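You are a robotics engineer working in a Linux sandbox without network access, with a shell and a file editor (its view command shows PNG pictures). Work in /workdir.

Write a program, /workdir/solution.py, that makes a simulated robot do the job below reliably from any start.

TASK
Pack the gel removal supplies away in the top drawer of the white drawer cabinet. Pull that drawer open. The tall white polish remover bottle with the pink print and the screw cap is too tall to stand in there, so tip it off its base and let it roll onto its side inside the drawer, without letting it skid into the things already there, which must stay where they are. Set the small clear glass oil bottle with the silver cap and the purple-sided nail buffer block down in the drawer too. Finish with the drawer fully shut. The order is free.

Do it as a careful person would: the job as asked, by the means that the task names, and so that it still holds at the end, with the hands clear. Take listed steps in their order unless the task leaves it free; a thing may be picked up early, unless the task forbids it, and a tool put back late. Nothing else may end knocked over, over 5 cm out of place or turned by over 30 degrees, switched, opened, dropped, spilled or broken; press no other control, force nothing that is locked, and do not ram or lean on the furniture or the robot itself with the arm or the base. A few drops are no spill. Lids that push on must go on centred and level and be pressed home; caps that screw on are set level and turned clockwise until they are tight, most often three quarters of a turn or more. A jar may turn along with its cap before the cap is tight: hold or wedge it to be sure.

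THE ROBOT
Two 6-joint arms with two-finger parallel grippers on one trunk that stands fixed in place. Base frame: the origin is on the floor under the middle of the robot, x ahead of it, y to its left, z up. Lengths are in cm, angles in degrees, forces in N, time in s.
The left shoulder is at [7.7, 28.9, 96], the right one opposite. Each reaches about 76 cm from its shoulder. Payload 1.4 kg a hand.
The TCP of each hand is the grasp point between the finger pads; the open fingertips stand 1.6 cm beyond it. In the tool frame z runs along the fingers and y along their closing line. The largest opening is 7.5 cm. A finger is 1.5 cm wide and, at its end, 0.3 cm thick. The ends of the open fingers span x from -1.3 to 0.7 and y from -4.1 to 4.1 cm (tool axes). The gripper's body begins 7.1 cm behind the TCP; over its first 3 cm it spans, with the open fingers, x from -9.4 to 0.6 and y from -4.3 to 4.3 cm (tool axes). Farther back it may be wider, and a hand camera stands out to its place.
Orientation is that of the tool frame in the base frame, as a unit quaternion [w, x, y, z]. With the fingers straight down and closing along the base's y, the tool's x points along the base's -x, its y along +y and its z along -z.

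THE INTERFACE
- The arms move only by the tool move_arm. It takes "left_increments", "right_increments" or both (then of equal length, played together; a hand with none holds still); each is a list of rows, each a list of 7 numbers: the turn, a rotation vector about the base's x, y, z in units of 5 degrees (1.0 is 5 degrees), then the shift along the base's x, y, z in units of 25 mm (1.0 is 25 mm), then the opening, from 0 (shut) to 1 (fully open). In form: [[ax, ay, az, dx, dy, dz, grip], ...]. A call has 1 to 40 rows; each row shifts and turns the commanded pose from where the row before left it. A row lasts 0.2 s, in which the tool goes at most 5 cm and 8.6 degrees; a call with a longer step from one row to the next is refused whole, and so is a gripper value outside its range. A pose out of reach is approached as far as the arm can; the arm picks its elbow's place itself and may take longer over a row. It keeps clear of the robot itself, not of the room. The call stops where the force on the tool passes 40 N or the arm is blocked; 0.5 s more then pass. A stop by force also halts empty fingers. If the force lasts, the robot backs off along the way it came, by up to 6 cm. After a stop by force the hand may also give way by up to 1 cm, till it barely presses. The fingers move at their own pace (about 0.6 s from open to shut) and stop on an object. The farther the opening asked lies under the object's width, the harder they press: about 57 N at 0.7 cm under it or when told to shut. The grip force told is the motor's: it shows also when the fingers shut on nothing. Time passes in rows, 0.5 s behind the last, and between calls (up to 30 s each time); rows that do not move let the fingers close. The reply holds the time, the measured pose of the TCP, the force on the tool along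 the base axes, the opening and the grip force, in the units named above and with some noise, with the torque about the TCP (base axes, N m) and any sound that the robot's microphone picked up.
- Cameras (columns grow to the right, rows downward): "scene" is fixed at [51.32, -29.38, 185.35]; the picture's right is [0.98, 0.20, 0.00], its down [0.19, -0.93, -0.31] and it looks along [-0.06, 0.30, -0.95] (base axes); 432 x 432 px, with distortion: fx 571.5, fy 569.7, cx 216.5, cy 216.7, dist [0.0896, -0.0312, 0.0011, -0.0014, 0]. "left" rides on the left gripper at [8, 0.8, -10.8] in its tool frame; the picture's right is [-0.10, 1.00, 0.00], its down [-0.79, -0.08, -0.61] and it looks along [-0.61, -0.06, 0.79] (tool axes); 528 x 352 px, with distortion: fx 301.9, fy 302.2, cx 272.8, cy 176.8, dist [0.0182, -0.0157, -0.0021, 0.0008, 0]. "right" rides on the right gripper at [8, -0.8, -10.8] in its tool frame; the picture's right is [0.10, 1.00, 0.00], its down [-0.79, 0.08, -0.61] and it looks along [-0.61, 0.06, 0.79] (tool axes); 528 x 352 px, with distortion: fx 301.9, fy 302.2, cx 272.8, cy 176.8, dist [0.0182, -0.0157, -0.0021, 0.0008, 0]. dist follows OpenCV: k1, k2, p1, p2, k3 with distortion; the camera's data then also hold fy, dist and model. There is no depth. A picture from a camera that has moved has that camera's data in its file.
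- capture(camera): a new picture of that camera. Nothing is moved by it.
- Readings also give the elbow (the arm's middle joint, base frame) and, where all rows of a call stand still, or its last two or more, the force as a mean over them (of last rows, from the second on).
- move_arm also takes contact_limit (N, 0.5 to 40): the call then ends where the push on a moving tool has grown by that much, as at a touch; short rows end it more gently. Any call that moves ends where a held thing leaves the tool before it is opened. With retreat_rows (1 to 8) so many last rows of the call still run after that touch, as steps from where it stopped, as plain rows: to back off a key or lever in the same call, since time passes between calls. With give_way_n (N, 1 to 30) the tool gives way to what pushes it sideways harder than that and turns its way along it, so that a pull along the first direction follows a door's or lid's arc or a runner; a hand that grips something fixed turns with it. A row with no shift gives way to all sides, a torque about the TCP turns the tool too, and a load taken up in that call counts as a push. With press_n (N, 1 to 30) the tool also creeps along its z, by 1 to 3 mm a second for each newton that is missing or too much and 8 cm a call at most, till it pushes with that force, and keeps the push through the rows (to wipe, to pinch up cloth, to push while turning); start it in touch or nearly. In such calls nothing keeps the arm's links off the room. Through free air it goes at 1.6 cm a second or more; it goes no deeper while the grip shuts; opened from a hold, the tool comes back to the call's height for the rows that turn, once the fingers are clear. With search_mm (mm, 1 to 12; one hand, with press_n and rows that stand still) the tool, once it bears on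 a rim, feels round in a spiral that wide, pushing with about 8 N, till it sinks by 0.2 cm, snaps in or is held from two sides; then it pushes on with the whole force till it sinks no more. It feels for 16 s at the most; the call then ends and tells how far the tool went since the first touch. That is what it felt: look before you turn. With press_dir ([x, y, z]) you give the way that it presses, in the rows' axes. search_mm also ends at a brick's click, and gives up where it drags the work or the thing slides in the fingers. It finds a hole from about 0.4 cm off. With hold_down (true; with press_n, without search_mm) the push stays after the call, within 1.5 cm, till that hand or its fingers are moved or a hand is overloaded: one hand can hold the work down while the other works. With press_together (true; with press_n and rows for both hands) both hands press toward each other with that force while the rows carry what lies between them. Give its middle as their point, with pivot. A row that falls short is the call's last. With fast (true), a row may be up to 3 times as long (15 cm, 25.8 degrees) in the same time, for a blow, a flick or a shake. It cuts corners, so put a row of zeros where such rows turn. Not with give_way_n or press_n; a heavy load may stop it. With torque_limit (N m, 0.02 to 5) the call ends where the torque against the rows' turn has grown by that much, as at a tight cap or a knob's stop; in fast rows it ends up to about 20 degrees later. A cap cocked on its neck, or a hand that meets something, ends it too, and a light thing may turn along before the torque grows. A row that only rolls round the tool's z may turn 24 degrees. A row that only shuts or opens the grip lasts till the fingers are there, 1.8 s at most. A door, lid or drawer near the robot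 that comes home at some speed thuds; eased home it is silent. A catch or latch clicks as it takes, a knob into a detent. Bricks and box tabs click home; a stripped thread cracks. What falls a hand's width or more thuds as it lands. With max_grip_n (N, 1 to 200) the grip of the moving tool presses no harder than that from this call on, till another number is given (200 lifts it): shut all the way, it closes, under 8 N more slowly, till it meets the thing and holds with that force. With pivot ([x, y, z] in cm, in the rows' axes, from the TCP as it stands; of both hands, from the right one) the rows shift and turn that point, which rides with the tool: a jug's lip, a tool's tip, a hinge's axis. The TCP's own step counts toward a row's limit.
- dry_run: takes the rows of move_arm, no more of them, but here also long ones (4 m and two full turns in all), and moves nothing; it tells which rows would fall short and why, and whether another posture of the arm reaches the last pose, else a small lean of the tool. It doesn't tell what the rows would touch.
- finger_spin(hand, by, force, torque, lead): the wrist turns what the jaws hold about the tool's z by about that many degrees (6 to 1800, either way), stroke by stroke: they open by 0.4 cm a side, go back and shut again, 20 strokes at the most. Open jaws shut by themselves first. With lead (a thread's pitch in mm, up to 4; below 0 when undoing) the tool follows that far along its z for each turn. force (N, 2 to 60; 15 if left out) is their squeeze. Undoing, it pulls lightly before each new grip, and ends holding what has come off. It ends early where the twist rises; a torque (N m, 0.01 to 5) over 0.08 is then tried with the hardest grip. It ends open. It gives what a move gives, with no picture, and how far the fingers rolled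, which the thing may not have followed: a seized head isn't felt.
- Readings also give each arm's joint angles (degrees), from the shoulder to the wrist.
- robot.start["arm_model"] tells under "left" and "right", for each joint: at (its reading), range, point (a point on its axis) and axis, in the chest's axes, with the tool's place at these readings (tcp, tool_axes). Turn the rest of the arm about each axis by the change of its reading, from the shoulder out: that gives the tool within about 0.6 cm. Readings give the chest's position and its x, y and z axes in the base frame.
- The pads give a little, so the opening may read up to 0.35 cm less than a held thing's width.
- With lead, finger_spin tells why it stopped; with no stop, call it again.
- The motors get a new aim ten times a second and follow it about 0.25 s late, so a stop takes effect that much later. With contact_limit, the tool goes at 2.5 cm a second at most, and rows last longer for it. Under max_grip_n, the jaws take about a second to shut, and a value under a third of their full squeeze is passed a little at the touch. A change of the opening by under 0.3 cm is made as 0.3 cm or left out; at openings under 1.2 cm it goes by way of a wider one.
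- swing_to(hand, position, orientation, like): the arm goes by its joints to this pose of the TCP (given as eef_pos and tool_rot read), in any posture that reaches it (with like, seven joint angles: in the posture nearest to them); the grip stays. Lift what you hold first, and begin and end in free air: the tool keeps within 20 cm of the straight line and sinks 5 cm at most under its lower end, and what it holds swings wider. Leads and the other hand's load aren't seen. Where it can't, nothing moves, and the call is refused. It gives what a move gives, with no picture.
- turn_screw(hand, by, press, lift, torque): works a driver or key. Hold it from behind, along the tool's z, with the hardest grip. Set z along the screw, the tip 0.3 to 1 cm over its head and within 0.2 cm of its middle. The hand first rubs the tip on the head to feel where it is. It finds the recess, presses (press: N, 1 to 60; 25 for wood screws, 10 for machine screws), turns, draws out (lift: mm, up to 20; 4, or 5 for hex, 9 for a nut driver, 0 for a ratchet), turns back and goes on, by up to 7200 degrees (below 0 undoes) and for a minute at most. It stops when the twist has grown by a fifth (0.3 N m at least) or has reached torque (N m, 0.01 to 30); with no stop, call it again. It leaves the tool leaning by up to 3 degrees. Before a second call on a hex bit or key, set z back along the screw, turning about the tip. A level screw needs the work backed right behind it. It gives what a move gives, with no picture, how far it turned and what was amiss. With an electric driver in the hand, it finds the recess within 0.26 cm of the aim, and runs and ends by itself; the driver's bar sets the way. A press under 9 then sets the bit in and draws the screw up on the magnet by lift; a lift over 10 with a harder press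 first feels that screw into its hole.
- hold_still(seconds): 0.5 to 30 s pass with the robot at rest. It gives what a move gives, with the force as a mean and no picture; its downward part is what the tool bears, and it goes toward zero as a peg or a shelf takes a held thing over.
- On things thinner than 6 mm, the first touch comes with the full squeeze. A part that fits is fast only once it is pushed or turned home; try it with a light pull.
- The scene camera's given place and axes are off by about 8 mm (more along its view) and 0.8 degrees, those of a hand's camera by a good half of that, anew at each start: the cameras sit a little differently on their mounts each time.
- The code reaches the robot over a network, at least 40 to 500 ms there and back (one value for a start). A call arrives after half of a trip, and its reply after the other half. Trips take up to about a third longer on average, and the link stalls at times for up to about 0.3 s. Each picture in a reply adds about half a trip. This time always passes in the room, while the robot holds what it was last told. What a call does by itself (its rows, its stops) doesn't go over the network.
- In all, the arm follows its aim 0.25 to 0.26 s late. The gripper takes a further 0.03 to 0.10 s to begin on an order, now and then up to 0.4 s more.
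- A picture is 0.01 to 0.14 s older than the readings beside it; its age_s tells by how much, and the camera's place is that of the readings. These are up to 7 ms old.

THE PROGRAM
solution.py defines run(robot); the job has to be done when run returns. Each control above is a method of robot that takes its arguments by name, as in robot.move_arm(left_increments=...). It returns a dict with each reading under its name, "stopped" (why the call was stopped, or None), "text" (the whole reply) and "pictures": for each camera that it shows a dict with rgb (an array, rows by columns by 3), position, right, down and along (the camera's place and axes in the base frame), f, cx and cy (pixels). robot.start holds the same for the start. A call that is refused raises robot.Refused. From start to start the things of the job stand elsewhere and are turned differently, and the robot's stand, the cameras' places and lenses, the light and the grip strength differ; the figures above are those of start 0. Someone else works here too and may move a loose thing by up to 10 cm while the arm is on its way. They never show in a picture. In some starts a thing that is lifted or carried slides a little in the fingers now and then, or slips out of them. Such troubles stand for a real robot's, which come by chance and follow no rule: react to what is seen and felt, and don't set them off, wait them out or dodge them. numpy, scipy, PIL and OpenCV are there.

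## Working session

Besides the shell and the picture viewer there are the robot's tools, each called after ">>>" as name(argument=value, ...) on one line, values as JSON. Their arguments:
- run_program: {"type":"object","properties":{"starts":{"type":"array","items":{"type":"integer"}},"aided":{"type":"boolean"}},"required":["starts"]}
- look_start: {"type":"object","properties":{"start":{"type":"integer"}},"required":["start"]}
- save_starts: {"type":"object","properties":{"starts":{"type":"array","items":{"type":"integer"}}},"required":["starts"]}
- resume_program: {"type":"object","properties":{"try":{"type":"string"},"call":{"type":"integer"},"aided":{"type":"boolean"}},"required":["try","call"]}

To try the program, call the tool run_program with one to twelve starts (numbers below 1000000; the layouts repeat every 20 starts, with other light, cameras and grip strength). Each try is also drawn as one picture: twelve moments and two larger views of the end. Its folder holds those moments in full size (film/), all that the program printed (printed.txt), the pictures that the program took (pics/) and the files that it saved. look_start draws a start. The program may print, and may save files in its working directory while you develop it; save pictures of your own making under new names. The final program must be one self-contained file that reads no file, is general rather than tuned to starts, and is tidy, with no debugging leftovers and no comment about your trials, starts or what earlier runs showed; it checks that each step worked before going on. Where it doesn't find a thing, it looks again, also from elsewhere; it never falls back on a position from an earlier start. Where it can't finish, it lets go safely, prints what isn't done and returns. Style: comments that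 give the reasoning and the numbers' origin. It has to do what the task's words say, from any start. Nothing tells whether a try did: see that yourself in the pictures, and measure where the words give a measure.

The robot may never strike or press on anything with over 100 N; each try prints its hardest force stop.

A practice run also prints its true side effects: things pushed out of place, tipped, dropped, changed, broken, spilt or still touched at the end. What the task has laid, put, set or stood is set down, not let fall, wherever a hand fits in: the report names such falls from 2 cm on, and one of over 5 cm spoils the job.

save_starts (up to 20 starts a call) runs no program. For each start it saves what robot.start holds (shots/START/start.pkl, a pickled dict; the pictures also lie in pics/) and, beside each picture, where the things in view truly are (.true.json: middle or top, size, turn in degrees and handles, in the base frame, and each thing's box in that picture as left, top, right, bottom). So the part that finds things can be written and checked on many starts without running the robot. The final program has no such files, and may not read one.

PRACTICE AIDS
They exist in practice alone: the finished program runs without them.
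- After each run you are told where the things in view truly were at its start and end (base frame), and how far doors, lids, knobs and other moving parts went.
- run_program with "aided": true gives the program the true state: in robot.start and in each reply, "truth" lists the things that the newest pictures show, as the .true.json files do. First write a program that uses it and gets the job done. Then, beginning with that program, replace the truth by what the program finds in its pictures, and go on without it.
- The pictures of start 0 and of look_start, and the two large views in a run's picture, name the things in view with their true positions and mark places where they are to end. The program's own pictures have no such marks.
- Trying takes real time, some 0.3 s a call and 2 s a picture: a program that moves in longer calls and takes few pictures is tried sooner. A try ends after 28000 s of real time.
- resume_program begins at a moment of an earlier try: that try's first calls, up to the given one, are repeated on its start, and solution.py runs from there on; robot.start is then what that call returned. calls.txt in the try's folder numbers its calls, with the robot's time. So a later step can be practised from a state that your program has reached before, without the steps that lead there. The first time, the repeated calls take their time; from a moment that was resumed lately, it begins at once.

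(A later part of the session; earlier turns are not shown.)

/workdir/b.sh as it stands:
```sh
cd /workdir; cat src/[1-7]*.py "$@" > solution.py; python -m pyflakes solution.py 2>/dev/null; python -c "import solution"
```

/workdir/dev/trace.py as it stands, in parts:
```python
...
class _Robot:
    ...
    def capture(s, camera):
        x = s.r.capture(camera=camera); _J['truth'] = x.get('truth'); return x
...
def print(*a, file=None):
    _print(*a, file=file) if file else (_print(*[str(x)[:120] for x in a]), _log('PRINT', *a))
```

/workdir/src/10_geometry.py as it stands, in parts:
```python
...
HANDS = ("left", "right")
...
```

>>> run_program(starts=[22,23,28,29,30,32,33,34,36], aided=true)

```text
start 22: the program ran to its end; ended at 326 s after 98 calls; force stops 0; side effects: none; picture: runs/025_start22/film.png
truly, at the start (base frame, cm): top drawer middle [83.5, -13.0, 58.9], slid to 0.0 (shut 0.0, open 41.5); polish remover bottle middle [50.9, 16.7, 82.6], turned -157.0 degrees; cuticle oil bottle middle [48.0, 24.5, 78.6], turned -90.0 degrees; nail buffer middle [38.7, 21.5, 76.6], turned 168.0 degrees; lid middle [50.9, 16.7, 88.7], turned -157.0 degrees; oil brush cap middle [48.0, 24.5, 80.2], turned -90.0 degrees
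truly, at the end (base frame, cm): top drawer middle [83.5, -13.0, 58.9], slid to 0.0 (shut 0.0, open 41.5); cuticle oil bottle middle [87.0, -11.0, 59.1], turned -119.0 degrees; lint-free wipe middle [68.5, 39.8, 76.1], its own corners [[64.7, 42.4, 76.1], [66.2, 36.5, 76.1], [72.2, 37.1, 76.1], [70.8, 43.0, 76.1]], 100% lying open; lint-free wipe middle [66.9, 31.1, 76.1], its own corners [[64.3, 34.9, 76.1], [63.6, 28.9, 76.2], [69.5, 27.4, 76.1], [70.1, 33.4, 76.2]], 100% lying open; swatch stick middle [70.5, 55.3, 76.5], turned 86.0 degrees
truly, parts that move: top drawer slides from 0 (shut) to 415 (open) mm: 0 at the start, 0 to 370.5 on the way, 0 at the end; second drawer slides from 0 (shut) to 415 (open) mm: 0 at the start, 0 to 0 on the way, 0 at the end; third drawer slides from 0 (shut) to 415 (open) mm: 0 at the start, 0 to 0 on the way, 0 at the end; fourth drawer slides from 0 (shut) to 415 (open) mm: 0 at the start, 0 to 0 on the way, 0 at the end; sanding bit turns from 0 (shut) to 360 (open) degrees: 0 at the start, 0 to 0 on the way, 0 at the end
All three things are in the drawer, and it is shut.

start 23: the program ran to its end; ended at 333 s after 118 calls; force stops 0; side effects: none; picture: runs/025_start23/film.png
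truly, at the start (base frame, cm): top drawer middle [78.5, -8.0, 58.9], slid to 0.0 (shut 0.0, open 41.5); polish remover bottle middle [49.9, 44.3, 82.6], turned -180.0 degrees; cuticle oil bottle middle [43.0, 44.6, 78.6], turned -90.0 degrees; nail buffer middle [43.4, 23.7, 76.6], turned 134.0 degrees; oil brush cap middle [43.0, 44.6, 80.2], turned -90.0 degrees; lid middle [49.9, 44.3, 88.7], turned -180.0 degrees; lint-free wipe middle [61.9, 36.1, 76.1], its own corners [[59.3, 39.9, 76.1], [58.6, 33.9, 76.2], [64.5, 32.4, 76.1], [65.1, 38.4, 76.2]], 100% lying open; desk towel middle [64.9, 24.1, 76.3], its own corners [[59.6, 29.6, 76.1], [59.4, 29.1, 76.3], [59.6, 29.0, 76.5], [60.0, 29.4, 76.6]], 28% lying open; lint-free wipe middle [63.5, 44.8, 76.1], its own corners [[59.7, 47.4, 76.1], [61.2, 41.5, 76.1], [67.2, 42.1, 76.1], [65.8, 48.0, 76.1]], 100% lying open
truly, at the end (base frame, cm): top drawer middle [78.5, -8.0, 58.9], slid to 0.0 (shut 0.0, open 41.5); cuticle oil bottle middle [87.0, -14.0, 59.1], turned -149.0 degrees; lint-free wipe middle [61.9, 36.1, 76.1], its own corners [[59.3, 39.9, 76.1], [58.6, 33.9, 76.2], [64.5, 32.4, 76.1], [65.1, 38.4, 76.2]], 100% lying open; lint-free wipe middle [63.5, 44.8, 76.1], its own corners [[59.7, 47.4, 76.1], [61.2, 41.5, 76.1], [67.2, 42.1, 76.1], [65.8, 48.0, 76.1]], 100% lying open; swatch stick middle [65.5, 60.3, 76.5], turned 86.0 degrees; desk towel middle [64.9, 24.1, 76.3], its own corners [[59.6, 29.6, 76.1], [59.4, 29.1, 76.3], [59.6, 29.0, 76.5], [60.0, 29.4, 76.6]], 28% lying open; swatch tray middle [68.0, 60.5, 76.4], turned -90.0 degrees; sanding bit middle [71.3, 32.5, 77.6], turned to 0.0 degrees (shut 0.0, open 360.0); swatch stick middle [68.2, 60.5, 76.5], turned 91.0 degrees
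truly, parts that move: top drawer slides from 0 (shut) to 415 (open) mm: 0 at the start, 0 to 312 on the way, 0 at the end; second drawer slides from 0 (shut) to 415 (open) mm: 0 at the start, 0 to 0 on the way, 0 at the end; sanding bit turns from 0 (shut) to 360 (open) degrees: 0 at the start, 0 to 0 on the way, 0 at the end; third drawer slides from 0 (shut) to 415 (open) mm: 0 at the start, 0 to 0 on the way, 0 at the end; fourth drawer slides from 0 (shut) to 415 (open) mm: 0 at the start, 0 to 0 on the way, 0 at the end
nail buffer: it has been moved
oil bottle: it has been moved
All three things are in the drawer, and it is shut.

start 28: the program ran to its end; ended at 286 s after 115 calls; force stops 0; side effects: oil bottle on the floor; oil bottle/cap on the floor; picture: runs/025_start28/film.png
truly, at the start (base frame, cm): top drawer middle [83.5, -13.0, 58.9], slid to 0.0 (shut 0.0, open 41.5); polish remover bottle middle [54.1, 17.7, 82.6], turned 171.0 degrees; cuticle oil bottle middle [48.0, 33.4, 78.6], turned -90.0 degrees; nail buffer middle [39.9, 32.6, 76.6], turned 151.0 degrees; lid middle [54.1, 17.7, 88.7], turned 171.0 degrees; oil brush cap middle [48.0, 33.4, 80.2], turned -90.0 degrees
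truly, at the end (base frame, cm): top drawer middle [48.6, -13.0, 58.9], slid to 34.9 (shut 0.0, open 41.5); polish remover bottle middle [57.7, -9.0, 58.9], turned -109.0 degrees; top drawer inside top [57.2, -13.0, 56.6], turned -90.0 degrees; cuticle oil bottle middle [29.0, -23.9, 1.7], turned -158.0 degrees; nail buffer middle [39.9, 32.6, 76.6], turned 151.0 degrees; nail brush middle [42.2, -9.0, 58.2], turned -82.0 degrees; nail buffer middle [41.2, -19.5, 57.2], turned -96.0 degrees; desk towel middle [69.9, 19.1, 76.3], its own corners [[64.6, 24.6, 76.1], [64.4, 24.1, 76.3], [64.6, 24.0, 76.5], [65.0, 24.4, 76.6]], 28% lying open; nail buffer middle [46.2, -19.5, 57.2], turned -85.0 degrees; lint-free wipe middle [66.9, 31.1, 76.1], its own corners [[64.3, 34.9, 76.1], [63.6, 28.9, 76.2], [69.5, 27.4, 76.1], [70.1, 33.4, 76.2]], 100% lying open; lid middle [63.5, -11.0, 58.9], turned -109.0 degrees; lint-free wipe middle [68.5, 39.8, 76.1], its own corners [[64.7, 42.4, 76.1], [66.2, 36.5, 76.1], [72.2, 37.1, 76.1], [70.8, 43.0, 76.1]], 100% lying open; swatch stick middle [70.5, 55.3, 76.5], turned 86.0 degrees
truly, parts that move: top drawer slides from 0 (shut) to 415 (open) mm: 0 at the start, 0 to 349.1 on the way, 349 at the end; second drawer slides from 0 (shut) to 415 (open) mm: 0 at the start, 0 to 0 on the way, 0 at the end; third drawer slides from 0 (shut) to 415 (open) mm: 0 at the start, 0 to 0 on the way, 0 at the end; sanding bit turns from 0 (shut) to 360 (open) degrees: 0 at the start, 0 to 0 on the way, 0 at the end; fourth drawer slides from 0 (shut) to 415 (open) mm: 0 at the start, 0 to 0 on the way, 0 at the end
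oil bottle: the right arm was stopped: out of reach
oil bottle: it isn't where it was
looking: the right arm was stopped: out of reach
looking: the right arm was stopped: out of reach
looking: the right arm was stopped: out of reach
looking: the right arm was stopped: out of reach
looking: the right arm was stopped: out of reach
looking: the right arm was stopped: out of reach
shutting: the right arm was stopped: out of reach
shutting: the right arm was stopped: out of reach
shutting: the right arm was stopped: out of reach
parking: the right arm was stopped: out of reach
parking: the right arm was stopped: out of reach
Not done: the oil bottle isn't packed as it should be; the nail buffer isn't packed as it should be; the drawer isn't sh

start 29: the program ran to its end; ended at 122 s after 47 calls; force stops 1, the hardest at 40 N; side effects: none; picture: runs/025_start29/film.png
truly, at the start (base frame, cm): top drawer middle [83.5, -8.0, 58.9], slid to 0.0 (shut 0.0, open 41.5); polish remover bottle middle [38.9, 45.2, 82.6], turned -96.0 degrees; cuticle oil bottle middle [48.0, 47.5, 78.6], turned -90.0 degrees; nail buffer middle [44.0, 29.0, 76.6], turned 145.0 degrees; lid middle [38.9, 45.2, 88.7], turned -96.0 degrees; oil brush cap middle [48.0, 47.5, 80.2], turned -90.0 degrees
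truly, at the end (base frame, cm): top drawer middle [83.4, -8.0, 58.9], slid to 0.03 (shut 0.0, open 41.5); polish remover bottle middle [38.9, 45.2, 82.6], turned -96.0 degrees; cuticle oil bottle middle [48.0, 47.5, 78.6], turned -90.0 degrees; nail buffer middle [44.0, 29.0, 76.6], turned 145.0 degrees; desk towel middle [69.9, 24.1, 76.3], its own corners [[64.6, 29.6, 76.1], [64.4, 29.1, 76.3], [64.6, 29.0, 76.5], [65.0, 29.5, 76.6]], 28% lying open; lint-free wipe middle [66.9, 36.1, 76.1], its own corners [[64.2, 39.9, 76.1], [63.6, 33.9, 76.2], [69.5, 32.4, 76.1], [70.1, 38.4, 76.2]], 100% lying open; sanding bit middle [76.3, 32.5, 77.6], turned to 0.0 degrees (shut 0.0, open 360.0); lid middle [38.9, 45.2, 88.7], turned -96.0 degrees; oil brush cap middle [48.0, 47.5, 80.2], turned -90.0 degrees; handpiece rest middle [84.0, 32.5, 76.9], turned -90.0 degrees; nail drill handpiece middle [83.9, 32.5, 77.6], turned -90.0 degrees; lint-free wipe middle [68.5, 44.8, 76.1], its own corners [[64.7, 47.4, 76.1], [66.1, 41.5, 76.1], [72.2, 42.2, 76.1], [70.8, 48.0, 76.1]], 100% lying open
truly, parts that move: top drawer slides from 0 (shut) to 415 (open) mm: 0 at the start, 0 to 0.3 on the way, 0.3 at the end; second drawer slides from 0 (shut) to 415 (open) mm: 0 at the start, 0 to 0 on the way, 0 at the end; third drawer slides from 0 (shut) to 415 (open) mm: 0 at the start, 0 to 0 on the way, 0 at the end; fourth drawer slides from 0 (shut) to 415 (open) mm: 0 at the start, 0 to 0 on the way, 0 at the end; sanding bit turns from 0 (shut) to 360 (open) degrees: 0 at the start, 0 to 0 on the way, 0 at the end
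opening: the left arm was stopped: out of reach
opening: the left arm was stopped: out of reach
opening: the left arm was stopped: out of reach
opening: the left arm was stopped: out of reach
opening: the left arm was stopped: out of reach
opening: the left arm was stopped: out of reach
parking: the right arm was stopped: out of reach
parking: the right arm was stopped: out of reach
parking: the left arm was stopped: out of reach
parking: the left arm was stopped: out of reach
Not done: the polish remover bottle isn't packed as it should be; the oil bottle isn't packed as it should be; the nail

start 30: the program ran to its end; ended at 375 s after 129 calls; force stops 0; side effects: none; picture: runs/025_start30/film.png
truly, at the start (base frame, cm): top drawer middle [83.5, -18.0, 58.9], slid to 0.0 (shut 0.0, open 41.5); polish remover bottle middle [47.0, 9.9, 82.6], turned -20.0 degrees; cuticle oil bottle middle [48.0, 36.0, 78.6], turned -90.0 degrees; nail buffer middle [42.3, 18.7, 76.6], turned -162.0 degrees; lid middle [47.0, 9.9, 88.7], turned -20.0 degrees; oil brush cap middle [48.0, 36.0, 80.2], turned -90.0 degrees; desk towel middle [69.9, 14.1, 76.3], its own corners [[64.6, 19.6, 76.1], [64.4, 19.1, 76.3], [64.6, 19.0, 76.5], [65.0, 19.4, 76.6]], 28% lying open; lint-free wipe middle [66.9, 26.1, 76.1], its own corners [[64.2, 29.9, 76.1], [63.6, 23.9, 76.2], [69.5, 22.4, 76.1], [70.1, 28.4, 76.2]], 100% lying open
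truly, at the end (base frame, cm): top drawer middle [83.5, -18.0, 58.9], slid to 0.0 (shut 0.0, open 41.5); cuticle oil bottle middle [97.1, -20.7, 59.1], turned -179.0 degrees; lint-free wipe middle [68.5, 34.8, 76.1], its own corners [[64.7, 37.4, 76.1], [66.2, 31.5, 76.1], [72.2, 32.1, 76.1], [70.8, 38.0, 76.1]], 100% lying open; lint-free wipe middle [66.9, 26.1, 76.1], its own corners [[64.2, 29.9, 76.1], [63.6, 23.9, 76.2], [69.5, 22.4, 76.1], [70.1, 28.4, 76.2]], 100% lying open
truly, parts that move: top drawer slides from 0 (shut) to 415 (open) mm: 0 at the start, 0 to 363.6 on the way, 0 at the end; second drawer slides from 0 (shut) to 415 (open) mm: 0 at the start, 0 to 0 on the way, 0 at the end; third drawer slides from 0 (shut) to 415 (open) mm: 0 at the start, 0 to 0 on the way, 0 at the end; fourth drawer slides from 0 (shut) to 415 (open) mm: 0 at the start, 0 to 0 on the way, 0 at the end; sanding bit turns from 0 (shut) to 360 (open) degrees: 0 at the start, 0 to 0 on the way, 0 at the end
All three things are in the drawer, and it is shut.

start 32: the program ran to its end; ended at 391 s after 135 calls; force stops 0; side effects: none; picture: runs/025_start32/film.png
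truly, at the start (base frame, cm): top drawer middle [83.5, -18.0, 58.9], slid to 0.0 (shut 0.0, open 41.5); polish remover bottle middle [45.4, 22.2, 82.6], turned -27.0 degrees; cuticle oil bottle middle [53.0, 23.0, 78.6], turned -90.0 degrees; nail buffer middle [50.1, 13.1, 76.6], turned -107.0 degrees; lid middle [45.4, 22.2, 88.7], turned -27.0 degrees; oil brush cap middle [53.0, 23.0, 80.2], turned -90.0 degrees
truly, at the end (base frame, cm): top drawer middle [83.5, -18.0, 58.9], slid to 0.01 (shut 0.0, open 41.5); cuticle oil bottle middle [98.9, -19.3, 59.1], turned -178.0 degrees; lint-free wipe middle [68.5, 34.8, 76.1], its own corners [[64.7, 37.4, 76.1], [66.2, 31.5, 76.1], [72.2, 32.1, 76.1], [70.8, 38.0, 76.1]], 100% lying open; lint-free wipe middle [66.9, 26.1, 76.1], its own corners [[64.2, 29.9, 76.1], [63.6, 23.9, 76.2], [69.5, 22.4, 76.1], [70.1, 28.4, 76.2]], 100% lying open
truly, parts that move: top drawer slides from 0 (shut) to 415 (open) mm: 0 at the start, 0 to 359.7 on the way, 0.1 at the end; second drawer slides from 0 (shut) to 415 (open) mm: 0 at the start, 0 to 0 on the way, 0 at the end; third drawer slides from 0 (shut) to 415 (open) mm: 0 at the start, 0 to 0 on the way, 0 at the end; fourth drawer slides from 0 (shut) to 415 (open) mm: 0 at the start, 0 to 0 on the way, 0 at the end; sanding bit turns from 0 (shut) to 360 (open) degrees: 0 at the start, 0 to 0 on the way, 0 at the end
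All three things are in the drawer, and it is shut.

start 33: the program ran to its end; ended at 311 s after 108 calls; force stops 0; side effects: none; picture: runs/025_start33/film.png
truly, at the start (base frame, cm): top drawer middle [83.5, -8.0, 58.9], slid to 0.0 (shut 0.0, open 41.5); polish remover bottle middle [51.1, 23.0, 82.6], turned 132.0 degrees; cuticle oil bottle middle [51.1, 33.0, 78.6], turned -90.0 degrees; nail buffer middle [38.7, 27.4, 76.6], turned -63.0 degrees; lid middle [51.1, 23.0, 88.7], turned 132.0 degrees; oil brush cap middle [51.1, 33.0, 80.2], turned -90.0 degrees
truly, at the end (base frame, cm): top drawer middle [83.5, -8.0, 58.9], slid to 0.0 (shut 0.0, open 41.5); cuticle oil bottle middle [95.3, -11.3, 59.1], turned 45.0 degrees; lint-free wipe middle [66.9, 36.1, 76.1], its own corners [[64.2, 39.9, 76.1], [63.6, 33.9, 76.2], [69.5, 32.4, 76.1], [70.1, 38.4, 76.2]], 100% lying open; lint-free wipe middle [68.5, 44.8, 76.1], its own corners [[64.7, 47.4, 76.1], [66.1, 41.5, 76.1], [72.2, 42.2, 76.1], [70.8, 48.0, 76.1]], 100% lying open
truly, parts that move: top drawer slides from 0 (shut) to 415 (open) mm: 0 at the start, 0 to 360.1 on the way, 0 at the end; second drawer slides from 0 (shut) to 415 (open) mm: 0 at the start, 0 to 0 on the way, 0 at the end; third drawer slides from 0 (shut) to 415 (open) mm: 0 at the start, 0 to 0 on the way, 0 at the end; fourth drawer slides from 0 (shut) to 415 (open) mm: 0 at the start, 0 to 0 on the way, 0 at the end; sanding bit turns from 0 (shut) to 360 (open) degrees: 0 at the start, 0 to 0 on the way, 0 at the end
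All three things are in the drawer, and it is shut.

start 34: the program ran to its end; ended at 363 s after 124 calls; force stops 0; side effects: none; picture: runs/025_start34/film.png
truly, at the start (base frame, cm): top drawer middle [83.5, -8.0, 58.9], slid to 0.0 (shut 0.0, open 41.5); polish remover bottle middle [56.4, 31.3, 82.6], turned 12.0 degrees; cuticle oil bottle middle [48.0, 45.8, 78.6], turned -90.0 degrees; nail buffer middle [40.7, 32.2, 76.6], turned 155.0 degrees; lid middle [56.4, 31.3, 88.7], turned 12.0 degrees; oil brush cap middle [48.0, 45.8, 80.2], turned -90.0 degrees; lint-free wipe middle [66.9, 36.1, 76.1], its own corners [[64.3, 39.9, 76.1], [63.6, 33.9, 76.2], [69.5, 32.4, 76.1], [70.1, 38.4, 76.2]], 100% lying open; desk towel middle [69.9, 24.1, 76.3], its own corners [[64.6, 29.6, 76.1], [64.4, 29.1, 76.3], [64.6, 29.0, 76.5], [65.0, 29.4, 76.6]], 28% lying open
truly, at the end (base frame, cm): top drawer middle [83.5, -8.0, 58.9], slid to 0.0 (shut 0.0, open 41.5); polish remover bottle middle [92.9, -6.5, 58.9], turned 67.0 degrees; cuticle oil bottle middle [90.3, -14.1, 59.1], turned -177.0 degrees; nail buffer middle [84.6, 0.5, 57.2], turned 152.0 degrees; lint-free wipe middle [66.9, 36.1, 76.1], its own corners [[64.3, 39.9, 76.1], [63.6, 33.9, 76.2], [69.5, 32.4, 76.1], [70.1, 38.4, 76.2]], 100% lying open; lint-free wipe middle [68.5, 44.8, 76.1], its own corners [[64.7, 47.4, 76.1], [66.2, 41.5, 76.1], [72.2, 42.1, 76.1], [70.8, 48.0, 76.1]], 100% lying open
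truly, parts that move: top drawer slides from 0 (shut) to 415 (open) mm: 0 at the start, 0 to 368 on the way, 0 at the end; second drawer slides from 0 (shut) to 415 (open) mm: 0 at the start, 0 to 0 on the way, 0 at the end; third drawer slides from 0 (shut) to 415 (open) mm: 0 at the start, 0 to 0 on the way, 0 at the end; fourth drawer slides from 0 (shut) to 415 (open) mm: 0 at the start, 0 to 0 on the way, 0 at the end; sanding bit turns from 0 (shut) to 360 (open) degrees: 0 at the start, 0 to 0 on the way, 0 at the end; speed dial turns from 0 (shut) to 270 (open) degrees: 0 at the start, 0 to 0 on the way, 0 at the end
nail buffer: it slipped out of the fingers
All three things are in the drawer, and it is shut.

start 36: the program ran to its end; ended at 281 s after 95 calls; force stops 0; side effects: none; picture: runs/025_start36/film.png
truly, at the start (base frame, cm): top drawer middle [83.5, -8.0, 58.9], slid to 0.0 (shut 0.0, open 41.5); polish remover bottle middle [52.9, 22.1, 82.6], turned -143.0 degrees; cuticle oil bottle middle [48.0, 35.6, 78.6], turned -90.0 degrees; nail buffer middle [44.4, 27.8, 76.6], turned 87.0 degrees; lid middle [52.9, 22.1, 88.7], turned -143.0 degrees; oil brush cap middle [48.0, 35.6, 80.2], turned -90.0 degrees
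truly, at the end (base frame, cm): top drawer middle [83.5, -8.0, 58.9], slid to 0.01 (shut 0.0, open 41.5); polish remover bottle middle [95.7, 1.2, 58.9], turned -98.0 degrees; cuticle oil bottle middle [94.6, -8.1, 59.1], turned -133.0 degrees; nail buffer middle [87.4, -4.8, 57.2], turned -28.0 degrees; lint-free wipe middle [66.9, 36.1, 76.1], its own corners [[64.2, 39.9, 76.1], [63.6, 33.9, 76.2], [69.5, 32.4, 76.1], [70.1, 38.4, 76.2]], 100% lying open; lint-free wipe middle [68.5, 44.8, 76.1], its own corners [[64.7, 47.4, 76.1], [66.1, 41.5, 76.1], [72.2, 42.2, 76.1], [70.8, 48.0, 76.1]], 100% lying open
truly, parts that move: top drawer slides from 0 (shut) to 415 (open) mm: 0 at the start, 0 to 363 on the way, 0.1 at the end; second drawer slides from 0 (shut) to 415 (open) mm: 0 at the start, 0 to 0 on the way, 0 at the end; third drawer slides from 0 (shut) to 415 (open) mm: 0 at the start, 0 to 0 on the way, 0 at the end; fourth drawer slides from 0 (shut) to 415 (open) mm: 0 at the start, 0 to 0 on the way, 0 at the end; sanding bit turns from 0 (shut) to 360 (open) degrees: 0 at the start, 0 to 0 on the way, 0 at the end
nail buffer: it has been moved
All three things are in the drawer, and it is shut.
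```

```bash
cd /workdir && cut -c1-330 runs/025_start28/log.txt | sed 's/{.*//' | sed -n '/== oil bottle/,$p' | head -48; echo; cut -c1-330 runs/025_start29/log.txt | sed 's/{.*//' | head -50
```

```text
138 == oil bottle
150 look 9 left at [-15.95  45.31  88.2 ] z [-0.   -0.01 -1.  ]
150    oil 0.54 ok [-16.08  46.67  79.93] h 7.2 yaw -1 sight 1.00 err [-0.06 -0.03  0.33] tilt 0
150    pol 0.39 no [-7.12  2.24 58.64] h 4.8 yaw -5 sight 0.66 err [-0.69 -2.04 -0.26] tilt 90
154 look 10 left at [-16.09  46.67  83.14] z [ 0.  0. -1.]
154    oil 0.57 ok [-16.06  46.94  79.79] h 7.2 yaw -1 sight 1.00 err [-0.04  0.24  0.19] tilt 0
162 fingers left (0, 15.0) -> 3.48 at [-16.23  46.92  79.02] slack [0.13 0.04 0.01]
174 touched [-0.13  0.06  0.73] F [0.1, 0.5, 6.3]
177 fingers left (5.88,) -> 5.88 at [-21.03  29.1   79.63] slack [0.13 0.04 0.01]
179 == done oil bottle cpu 4 pull 34.8 
179 plan oil bottle cost 0.6 ('right', array([ 0.25,  0.43, -0.87]), np.float64(3.5), 'lean', 0.0, 'z', 60)
179 plan nail buffer cost inf None
179 planned in 3.6
179 == oil bottle
193 look 11 right at [-23.29  24.94  86.98] z [ 0.25  0.44 -0.86]
193   PUT oil left meant [-21.13  28.86  80.33] desk err [ 0.04 -0.26  0.73] tilt 0
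193    nai 0.33 no [-24.13  43.67  77.68] h 1.3 yaw 162 sight 0.46 err [ 0.   -2.25  1.08] tilt 0
193    oil 0.51 ok [-20.92  28.58  79.42] h 7.2 yaw 58 sight 1.00 err [ 0.25 -0.54 -0.18] tilt 0
197 look 12 right at [-21.79  27.07  82.37] z [ 0.27  0.43 -0.86]
197    nai 0.27 no [-16.33  35.85  77.38] h 3.6 yaw 151 sight 1.00 err [  7.82 -10.05   0.78] tilt 0
197    oil 0.52 ok [-20.95  28.51  79.45] h 7.2 yaw 60 sight 1.00 err [ 0.22 -0.6  -0.15] tilt 0
206 fingers right (0, 15.0) -> 3.48 at [-21.1   28.48  78.38] slack [-0.09  0.1  -0.15]
209   SEND right out of reach ["right hand out of reach, approached as far as the arm can: row 3 (row 3: the arm can't take that pose from this posture; short by 1.0 cm and 1.0 degrees)"] at [-20.52  28.67  83.44]
209 PRINT oil bottle: the right arm was stopped: out of reach
212   SEND right out of reach ["right hand out of reach, approached as far as the arm can: row 3 (row 3: the arm can't take that pose from this posture; short by 0.7 cm and 2.0 degrees)"] at [-21.47  27.17  88.27]
216   SEND right out of reach ["right hand out of reach, approached as far as the arm can: row 4 (row 4: the arm can't take that pose from this posture; short by 0.4 cm and 2.0 degrees)"] at [-23.23  23.65  91.88]
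220   SEND right out of reach ["right hand out of reach, approached as far as the arm can: row 5 (row 5: the arm can't take that pose from this posture; short by 1.2 cm and 0.0 degrees)"] at [-24.43  21.01 100.1 ]
231 touched [-0.02  0.16  2.43] F [-1.4, -1.1, 7.7]
234   SEND right None ['heard: thud, thud, thud, thud'] at [-24.89  20.69  80.6 ]
234 fingers right (5.88,) -> 5.85 at [-24.89  20.69  80.6 ] slack [-0.09  0.1  -0.15]
237 == FAILED oil bottle cpu 6 pull 34.8 
237 plan oil bottle cost 0.1 ('right', array([ 0.09,  0.15, -0.98]), np.float64(3.5), 'lean', 0.0, 'z', 60)
237 plan nail buffer cost 5.0 ('left', array([ 0., -0., -1.]), np.float64(2.7), 'lean', 0, 'z', 77)
237 planned in 5.3
237 == oil bottle
244 look 13 right at [-25.32  19.7   89.31] z [ 0.12  0.18 -0.98]
244   PUT oil right meant [-24.37  21.25  81.6 ] desk err [10.8 31.8 79.9] tilt 90
244    oil 0.25 no [-26.12  24.86  79.07] h 7.2 yaw 2 sight 1.00 err [ 8.96 35.43 77.37] tilt 90
244 PRINT oil bottle: it isn't where it was
248   SEND right out of reach ['right hand out of reach, approached as far as the arm can: row 8 (row 8: joint 4 at its end (1 is at the shoulder); short by 0.5 cm and 0.0 degrees)'] at [-26.07  18.42  95.33]
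248 == FAILED oil bottle cpu 2 pull 34.8 
248 planned in 0.0
248 == looking
249   SEND right out of reach ['right hand out of reach, approached as far as the arm can: row 2 (row 2: joint 4 at its end (1 is at the shoulder); short by 0.8 cm and 4.0 degrees)'] at [-26.13  18.49  95.02]
249 PRINT looking: the right arm was stopped: out of reach
250   SEND right out of reach ['right hand out of reach, approached as far as the arm can: row 3 (row 3: joint 4 at its end (1 is at the shoulder); short by 0.9 cm and 0.0 degrees)'] at [-26.27  18.41  93.78]
250 == FAILED looking cpu 0 pull 34.8 
250 planned in 0.0

0 mounts [array([0.42, 0.17, 0.37]), array([ 0.31, -0.64, -0.53])]
0 == finding the cabinet
0   room 0.50 (array([64.39, -7.78,  0.  ]), -0.33960810761590476)
8 look 0 left at [-26.49   3.31  73.3 ] z [ 0.43  0.25 -0.87]
8   seen 0.46 [-1.01  0.76 -0.98] [1.31 1.8  1.98] pull 0.0 true handle [-0.39 -0.22 60.7 ] 0.0
22 look 1 right at [-17.94  -0.04  68.89] z [ 0.48 -0.13 -0.87]
22   seen 0.47 [-0.45 -1.01 -1.67] [ 0.05  2.8  -0.84] pull -0.0 true handle [ 0.05  0.56 60.7 ] 0.0
22 == done finding the cabinet cpu 7 pull 0.0 
22 planned in 0.0
22 == looking
32 look 2 left at [-34.76  32.52 105.19] z [ 0.33  0.09 -0.94]
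32    pol 0.58 ok [-25.38  55.    82.34] h 13.6 yaw -2 sight 1.00 err [ 0.44  0.69 -0.41] tilt 0
32    oil 0.42 ok [-16.32  57.14  79.43] h 7.2 yaw 1 sight 1.00 err [ 0.41  0.48 -0.17] tilt 0
32    nai 0.53 ok [-20.5   38.55  76.42] h 1.3 yaw 144 sight 1.00 err [ 0.12  0.41 -0.18] tilt 0
32 == done looking cpu 3 pull 0.0 
32 planned in 0.0
32 == opening
44 look 3 right at [-5.33  0.04 66.82] z [ 0.64 -0.   -0.77]
44   seen 0.38 [-0.15  0.59 -1.06] [ 0.32 -0.19 -1.74] pull 0.0 true handle [-0.4   1.26 60.7 ] 0.0
53 fingers right (0, 30.0) -> 1.23 at [ 0.38  0.07 59.62] slack [ 0.11  0.03 -0.12]
55   SEND right stopped in row 5 (right hand): the force on the tool passed its limit at 40 N (the readings are from after the stop); the commanded pose is now the measured one ['heard: click', 'stops so far: 1, the hardest at 40 N', 'stopped in row 5 (right hand): the force on the tool passed its limit at 40 N (the readings are
58 fingers right (3.6,) -> 3.58 at [ 1.05  0.83 60.45] slack [ 0.11  0.03 -0.12]
66 look 4 right at [-12.65  -4.94  86.19] z [ 0.28 -0.08 -0.96]
66   seen 0.46 [-0.03 -0.63 -0.6 ] [-0.25 -0.18 -2.05] pull -0.0 true handle [-0.25  0.67 60.7 ] 0.03
66   contents []
72 look 5 right at [ -5.96 -16.88  85.75] z [ 0.17  0.29 -0.94]
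72   seen 0.48 [ 0.29  0.46 -1.3 ] [ 0.05  1.49 -2.56] pull 0.2 true handle [-0.25  0.67 60.7 ] 0.03
72   contents []
83 look 6 left at [-10.59  14.46  87.3 ] z [ 0.24 -0.24 -0.94]
83   seen 0.50 [-0.41  1.27 -0.13] [-0.33 -0.25  0.55] pull -0.9 true handle [-0.25  0.67 60.7 ] 0.03
83   contents []
87   SEND left out of reach ["left hand out of reach, approached as far as the arm can: row 2 (row 2: the arm can't take that pose from this posture; short by 0.9 cm and 2.0 degrees)", 'stops so far: 1, the hardest at 40 N'] at [-11.3   14.25  87.3 ]
87 PRINT opening: the left arm was stopped: out of reach
89   SEND left out of reach ["left hand out of reach, approached as far as the arm can: row 5 (row 5: the arm can't take that pose from this posture; short by 1.3 cm and 0.0 degrees)", 'stops so far: 1, the hardest at 40 N'] at [-11.91  14.82  90.77]
89 == FAILED opening cpu 10 pull -0.9 
89 planned in 0.0
89 == opening
92   SEND left out of reach ["left hand out of reach, approached as far as the arm can: row 1 (row 1: the arm can't take that pose from this posture; short by 0.6 cm and 3.0 degrees)", 'stops so far: 1, the hardest at 40 N'] at [-11.68  14.76  92.64]
92 PRINT opening: the left arm was stopped: out of reach
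94 == FAILED opening cpu 1 pull -0.9 
94 planned in 0.0
94 == opening
96   SEND left out of reach ["left hand out of reach, approached as far as the arm can: row 1 (row 1: the arm can't take that pose from this posture; short by 1.0 cm and 3.0 degrees)", 'stops so far: 1, the hardest at 40 N'] at [-11.91  14.9   92.22]
96 PRINT opening: the left arm was stopped: out of reach
99 == FAILED opening cpu 1 pull -0.9 
99 planned in 0.0
99 == opening
101   SEND left out of reach ["left hand out of reach, approached as far as the arm can: row 1 (row 1: the arm can't take that pose from this posture; short by 0.7 cm and 3.0 degrees)", 'stops so far: 1, the hardest at 40 N'] at [-12.57  15.25  90.58]
101 PRINT opening: the left arm was stopped: out of reach
103   SEND right out of reach ['right hand out of reach, approached as far as the arm can: row 4 (row 4: joint 4 at its end (1 is at the shoulder); short by 0.7 cm and 0.0 degrees)', 'stops so far: 1, the hardest at 40 N'] at [-30.75 -34.28 113.09]
```

```bash
cd /workdir && grep "SEND right stopped" runs/025_start29/log.txt | cut -c1-900; sed -n 10,30p runs/025_start29/calls.txt | tr '\n' ';'; echo; sed -n 66,80p runs/025_start28/calls.txt | tr '\n' ';'; cat dev/res.py
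```

```text
55   SEND right stopped in row 5 (right hand): the force on the tool passed its limit at 40 N (the readings are from after the stop); the commanded pose is now the measured one ['heard: click', 'stops so far: 1, the hardest at 40 N', 'stopped in row 5 (right hand): the force on the tool passed its limit at 40 N (the readings are from after the stop); the commanded pose is now the measured one'] at [ 2.52  1.56 62.17]
10 39.2 s move_arm;11 43.9 s move_arm;12 44.2 s capture;13 47.9 s move_arm;14 50.2 s move_arm;15 52.7 s move_arm;16 54.6 s move_arm;17 56.0 s move_arm;18 57.7 s move_arm;19 60.3 s move_arm;20 63.0 s move_arm;21 66.5 s move_arm;22 66.9 s capture;23 72.0 s move_arm;24 72.4 s capture;25 78.9 s move_arm;26 83.3 s move_arm;27 83.6 s capture;28 87.3 s move_arm;29 89.2 s move_arm;30 91.6 s move_arm;
66 188.1 s move_arm;67 192.7 s move_arm;68 192.8 s capture;69 196.7 s move_arm;70 196.7 s capture;71 200.2 s move_arm;72 202.0 s move_arm;73 205.5 s move_arm;74 207.3 s move_arm;75 209.1 s move_arm;76 211.3 s move_arm;77 212.5 s move_arm;78 214.4 s move_arm;79 216.5 s move_arm;80 218.5 s move_arm;def resumed(robot, start):
    import pickle
    s0=pickle.load(open(f'/workdir/shots/{start}/start.pkl','rb'))
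    robot.start={**s0,**robot.start,'pictures':s0['pictures']}
    j=Job(robot)
    for h in j.hands.values():
        h.camera=Hand(type('R',(),{'start':s0})(),h.name,s0).camera; h.opening=h.read('finger_gap')
    return j
def bottle(j,h,tag):
    r=j.snap(h.name,tag); t=next((t for t in r['truth'] if t['name']==TN[REMOVER]),None)
    print(tag,'tcp',j.room.to_room(h.pose()[0]),'bottle',t and (j.room.to_room(t['centre']),t['tilt']),[l for l in j.readings['text'].split('\n') if 'heard' in l])
```

```bash
cd /workdir && cat > dev/e9.py <<'E'
def run(robot):
    s=robot.start
    def show(r):
        t=robot.capture(camera='scene').get('truth'); d=next((x['now'] for x in t if x['name']=='top drawer'),None)
        print(r['right_eef_pos'],r['right_contact_force'],r['right_finger_gap'],r['right_joint angles'],r.get('heard'),r.get('stopped') and 'STOP',d)
    show(s)
    for k in range(12):
        r=robot.move_arm(right_increments=[[0,0,0,-.25/2.5,0,0,0]]*2+[[0]*7]*2); show(r)
        if r['stopped']: break
E
sh b.sh dev/e9.py
```

```text
(no output)
```

>>> resume_program(try="025_start29", call=15, aided=true)

```text
start 29: the program ran to its end; ended at 81 s after 25 calls; force stops 0; side effects: stock unit drawer6 is still touched; picture: runs/026_start29/film.png
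truly, at the start (base frame, cm): top drawer middle [83.5, -8.0, 58.9], slid to 0.0 (shut 0.0, open 41.5); polish remover bottle middle [38.9, 45.2, 82.6], turned -96.0 degrees; cuticle oil bottle middle [48.0, 47.5, 78.6], turned -90.0 degrees; nail buffer middle [44.0, 29.0, 76.6], turned 145.0 degrees; lid middle [38.9, 45.2, 88.7], turned -96.0 degrees; oil brush cap middle [48.0, 47.5, 80.2], turned -90.0 degrees
truly, at the end (base frame, cm): top drawer middle [79.3, -8.0, 58.9], slid to 4.16 (shut 0.0, open 41.5); polish remover bottle middle [38.9, 45.2, 82.6], turned -96.0 degrees; cuticle oil bottle middle [48.0, 47.5, 78.6], turned -90.0 degrees; nail buffer middle [44.0, 29.0, 76.6], turned 145.0 degrees; lid middle [38.9, 45.2, 88.7], turned -96.0 degrees; oil brush cap middle [48.0, 47.5, 80.2], turned -90.0 degrees; second drawer middle [83.5, -8.0, 48.3], slid to 0.0 (shut 0.0, open 41.5); third drawer middle [83.5, -8.0, 37.7], slid to 0.0 (shut 0.0, open 41.5); hand towel middle [92.5, -4.5, 69.1], its own corners [[70.9, 8.1, 68.3], [71.0, 7.2, 68.9], [70.7, 6.8, 69.4], [72.5, 7.6, 70.0]], 26% lying open; desk towel middle [69.9, 24.1, 76.3], its own corners [[64.6, 29.6, 76.1], [64.4, 29.1, 76.3], [64.6, 29.0, 76.5], [65.0, 29.5, 76.6]], 28% lying open; lint-free wipe middle [66.9, 36.1, 76.1], its own corners [[64.2, 39.9, 76.1], [63.6, 33.9, 76.2], [69.5, 32.4, 76.1], [70.1, 38.4, 76.2]], 100% lying open; fourth drawer middle [83.5, -8.0, 27.1], slid to 0.0 (shut 0.0, open 41.5); lint-free wipe middle [68.5, 44.8, 76.1], its own corners [[64.7, 47.4, 76.1], [66.1, 41.5, 76.1], [72.2, 42.2, 76.1], [70.8, 48.0, 76.1]], 100% lying open
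truly, parts that move: top drawer slides from 0 (shut) to 415 (open) mm: 0 at the start, 0 to 41.6 on the way, 41.6 at the end; second drawer slides from 0 (shut) to 415 (open) mm: 0 at the start, 0 to 0 on the way, 0 at the end; third drawer slides from 0 (shut) to 415 (open) mm: 0 at the start, 0 to 0 on the way, 0 at the end; fourth drawer slides from 0 (shut) to 415 (open) mm: 0 at the start, 0 to 0 on the way, 0 at the end; sanding bit turns from 0 (shut) to 360 (open) degrees: 0 at the start, 0 to 0 on the way, 0 at the end
[64.68, -8.58, 59.6] [-1.2, -0.2, -0.7] 1.23 [27.9, 104.8, 0.0, 23.4, 16.3, 106.4, -65.6] None None 0.02
[64.34, -8.43, 59.63] [-8.6, -4.9, 2.9] 1.18 [27.9, 101.0, 0.0, 31.5, 11.5, 105.6, -64.3] None None 0.05
[64.22, -8.44, 59.68] [3.2, 0.5, -0.6] 1.17 [28.0, 99.7, 0.0, 34.4, 9.4, 105.7, -64.2] None None 0.05
[64.16, -8.43, 59.71] [11.0, 4.1, -0.4] 1.17 [28.0, 98.2, 0.0, 38.4, 5.7, 105.7, -64.3] None None 0.05
[64.08, -8.42, 59.7] [14.2, 4.5, -4.3] 1.17 [28.1, 97.0, 0.0, 41.8, 2.4, 105.5, -64.6] None None 0.1
[64.0, -8.42, 59.69] [17.6, 4.5, -6.0] 1.17 [28.1, 96.0, 0.0, 44.6, -0.4, 105.3, -64.9] None None 0.16
[63.89, -8.41, 59.68] [22.0, 5.5, -9.1] 1.16 [28.0, 95.0, 0.0, 47.7, -3.5, 104.6, -65.3] None None 0.2
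[63.77, -8.41, 59.65] [23.9, 5.5, -11.2] 1.16 [27.9, 94.2, 0.0, 50.0, -5.8, 104.0, -65.6] None None 0.25
[63.39, -8.41, 59.65] [22.4, 4.8, -10.7] 1.16 [27.9, 93.1, 0.0, 52.4, -6.9, 103.5, -65.6] None None 0.63
[61.81, -8.43, 59.71] [9.1, 3.5, 0.5] 1.18 [29.2, 90.9, 0.0, 55.9, -5.5, 106.0, -64.0] None None 2.32
[60.91, -8.5, 59.73] [4.6, 0.9, 0.3] 1.18 [29.7, 89.5, 0.0, 58.7, -5.7, 106.4, -63.3] None None 3.2
[60.37, -8.48, 59.73] [7.0, 1.6, 0.8] 1.18 [30.0, 88.6, 0.0, 60.8, -6.6, 106.7, -63.0] None None 3.73
[59.95, -8.46, 59.74] [7.3, 2.5, 0.5] 1.18 [30.3, 87.9, 0.0, 62.5, -7.4, 107.0, -62.8] None None 4.15
```

```bash
cd /workdir && cat > dev/e10.py <<'E'
def run(robot):
    s=robot.start; print(list(s))
    for h in HANDS: print(h,s[h+'_eef_pos'],s[h+'_tool_rot'],s[h+'_joint angles'])
    h='left'
    p=np.array(s[h+'_eef_pos']); 
    like=list(s[h+'_joint angles']); like[3]=45
    try:
        r=robot.swing_to(hand=h,position=(p+[-1.5,1,0]).tolist(),orientation=s[h+'_tool_rot'],like=like)
        print(r['text'])
    except robot.Refused as e: print('refused',e)
    r=robot.move_arm(left_increments=[[0,0,0,-.3,.2,0,1]]*5); print(r['text'])
E
sh b.sh dev/e10.py
```

```text
(no output)
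```

>>> resume_program(try="025_start29", call=28)

```text
start 29: the program ran to its end; ended at 91 s after 2 calls; force stops 1, the hardest at 40 N; side effects: none; picture: runs/027_start29/film.png
truly, at the start (base frame, cm): top drawer middle [83.5, -8.0, 58.9], slid to 0.0 (shut 0.0, open 41.5); polish remover bottle middle [38.9, 45.2, 82.6], turned -96.0 degrees; cuticle oil bottle middle [48.0, 47.5, 78.6], turned -90.0 degrees; nail buffer middle [44.0, 29.0, 76.6], turned 145.0 degrees; lid middle [38.9, 45.2, 88.7], turned -96.0 degrees; oil brush cap middle [48.0, 47.5, 80.2], turned -90.0 degrees
truly, at the end (base frame, cm): top drawer middle [83.4, -8.0, 58.9], slid to 0.03 (shut 0.0, open 41.5); polish remover bottle middle [38.9, 45.2, 82.6], turned -96.0 degrees; cuticle oil bottle middle [48.0, 47.5, 78.6], turned -90.0 degrees; nail buffer middle [44.0, 29.0, 76.6], turned 145.0 degrees; desk towel middle [69.9, 24.1, 76.3], its own corners [[64.6, 29.6, 76.1], [64.4, 29.1, 76.3], [64.6, 29.0, 76.5], [65.0, 29.5, 76.6]], 28% lying open; lint-free wipe middle [66.9, 36.1, 76.1], its own corners [[64.2, 39.9, 76.1], [63.6, 33.9, 76.2], [69.5, 32.4, 76.1], [70.1, 38.4, 76.2]], 100% lying open; lid middle [38.9, 45.2, 88.7], turned -96.0 degrees; sanding bit middle [76.3, 32.5, 77.6], turned to 0.0 degrees (shut 0.0, open 360.0); oil brush cap middle [48.0, 47.5, 80.2], turned -90.0 degrees; lint-free wipe middle [68.5, 44.8, 76.1], its own corners [[64.7, 47.4, 76.1], [66.1, 41.5, 76.1], [72.2, 42.2, 76.1], [70.8, 48.0, 76.1]], 100% lying open
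truly, parts that move: top drawer slides from 0 (shut) to 415 (open) mm: 0 at the start, 0 to 0.3 on the way, 0.3 at the end; second drawer slides from 0 (shut) to 415 (open) mm: 0 at the start, 0 to 0 on the way, 0 at the end; third drawer slides from 0 (shut) to 415 (open) mm: 0 at the start, 0 to 0 on the way, 0 at the end; fourth drawer slides from 0 (shut) to 415 (open) mm: 0 at the start, 0 to 0 on the way, 0 at the end; sanding bit turns from 0 (shut) to 360 (open) degrees: 0 at the start, 0 to 0 on the way, 0 at the end
['stopped', 'text', 'time_s', 'left_eef_pos', 'left_tool_rot', 'left_contact_force', 'left_wrist_torque', 'left_finger_gap', 'left_grasp_force', 'left_joint angles', 'left_elbow', 'left hand out of reach, approached as far as the arm can', 'right_eef_pos', 'right_tool_rot', 'right_contact_force', 'right_wrist_torque', 'right_finger_gap', 'right_grasp_force', 'right_joint angles', 'right_elbow', "left joints allow a turn about the tool's z of", 'chest position', 'chest axes', 'stops so far', 'pictures', 'arm_model']
left [53.02, 5.66, 87.31] [0.117, 0.35, 0.927, -0.07] [26.4, 69.6, 0.0, 19.3, 76.8, 83.3, -14.2]
right [33.72, -42.93, 97.79] [0.193, 0.214, 0.958, -0.007] [-27.4, -3.2, 0.0, 108.5, 52.9, 85.2, -1.3]
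time_s: 88.7
left_eef_pos: [51.84, 6.48, 87.21]
left_tool_rot: [0.126, 0.349, 0.926, -0.072]
left_contact_force: [3.6, -2.0, -0.5]
left_wrist_torque: [-0.04, -0.05, 0.01]
left_finger_gap: 7.5
left_grasp_force: 0.1
left_joint angles: [26.2, 56.8, 0.0, 44.6, 63.4, 83.3, -14.2]
left_elbow: [27.6, 19.4, 110.51]
right_eef_pos: [33.73, -42.93, 97.81]
right_tool_rot: [0.194, 0.214, 0.957, -0.007]
right_contact_force: [-0.7, 0.2, -2.8]
right_wrist_torque: [-0.02, -0.01, 0.05]
right_finger_gap: 7.47
right_grasp_force: 0.1
right_joint angles: [-27.4, -3.2, 0.0, 108.5, 52.9, 85.2, -1.3]
right_elbow: [6.5, -30.2, 122.42]
chest position: [-0.0, 0.01, 96.01]
chest axes: [[1.0, 0.0, 0.0], [0.0, 1.0, 0.0], [0.0, 0.0, 1.0]]
stops so far: 1, the hardest at 40 N
time_s: 90.5
left_eef_pos: [46.96, 9.16, 86.23]
left_tool_rot: [0.102, 0.348, 0.929, -0.069]
left_contact_force: [3.2, -1.3, -1.7]
left_wrist_torque: [0.01, 0.06, 0.04]
left_finger_gap: 7.5
left_grasp_force: 0.1
left_joint angles: [25.9, 43.4, 0.0, 70.7, 53.5, 83.2, -14.5]
left_elbow: [24.12, 21.2, 115.21]
right_eef_pos: [33.74, -42.95, 97.83]
right_tool_rot: [0.194, 0.214, 0.957, -0.007]
right_contact_force: [-1.7, 0.0, -2.2]
right_wrist_torque: [0.02, -0.01, 0.03]
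right_finger_gap: 7.47
right_grasp_force: 0.0
right_joint angles: [-27.4, -3.2, 0.0, 108.5, 52.9, 85.2, -1.3]
right_elbow: [6.5, -30.2, 122.42]
left joints allow a turn about the tool's z of: [100.0, -130.0]
chest position: [-0.0, 0.01, 96.01]
chest axes: [[1.0, 0.0, 0.0], [0.0, 1.0, 0.0], [0.0, 0.0, 1.0]]
stops so far: 1, the hardest at 40 N
```

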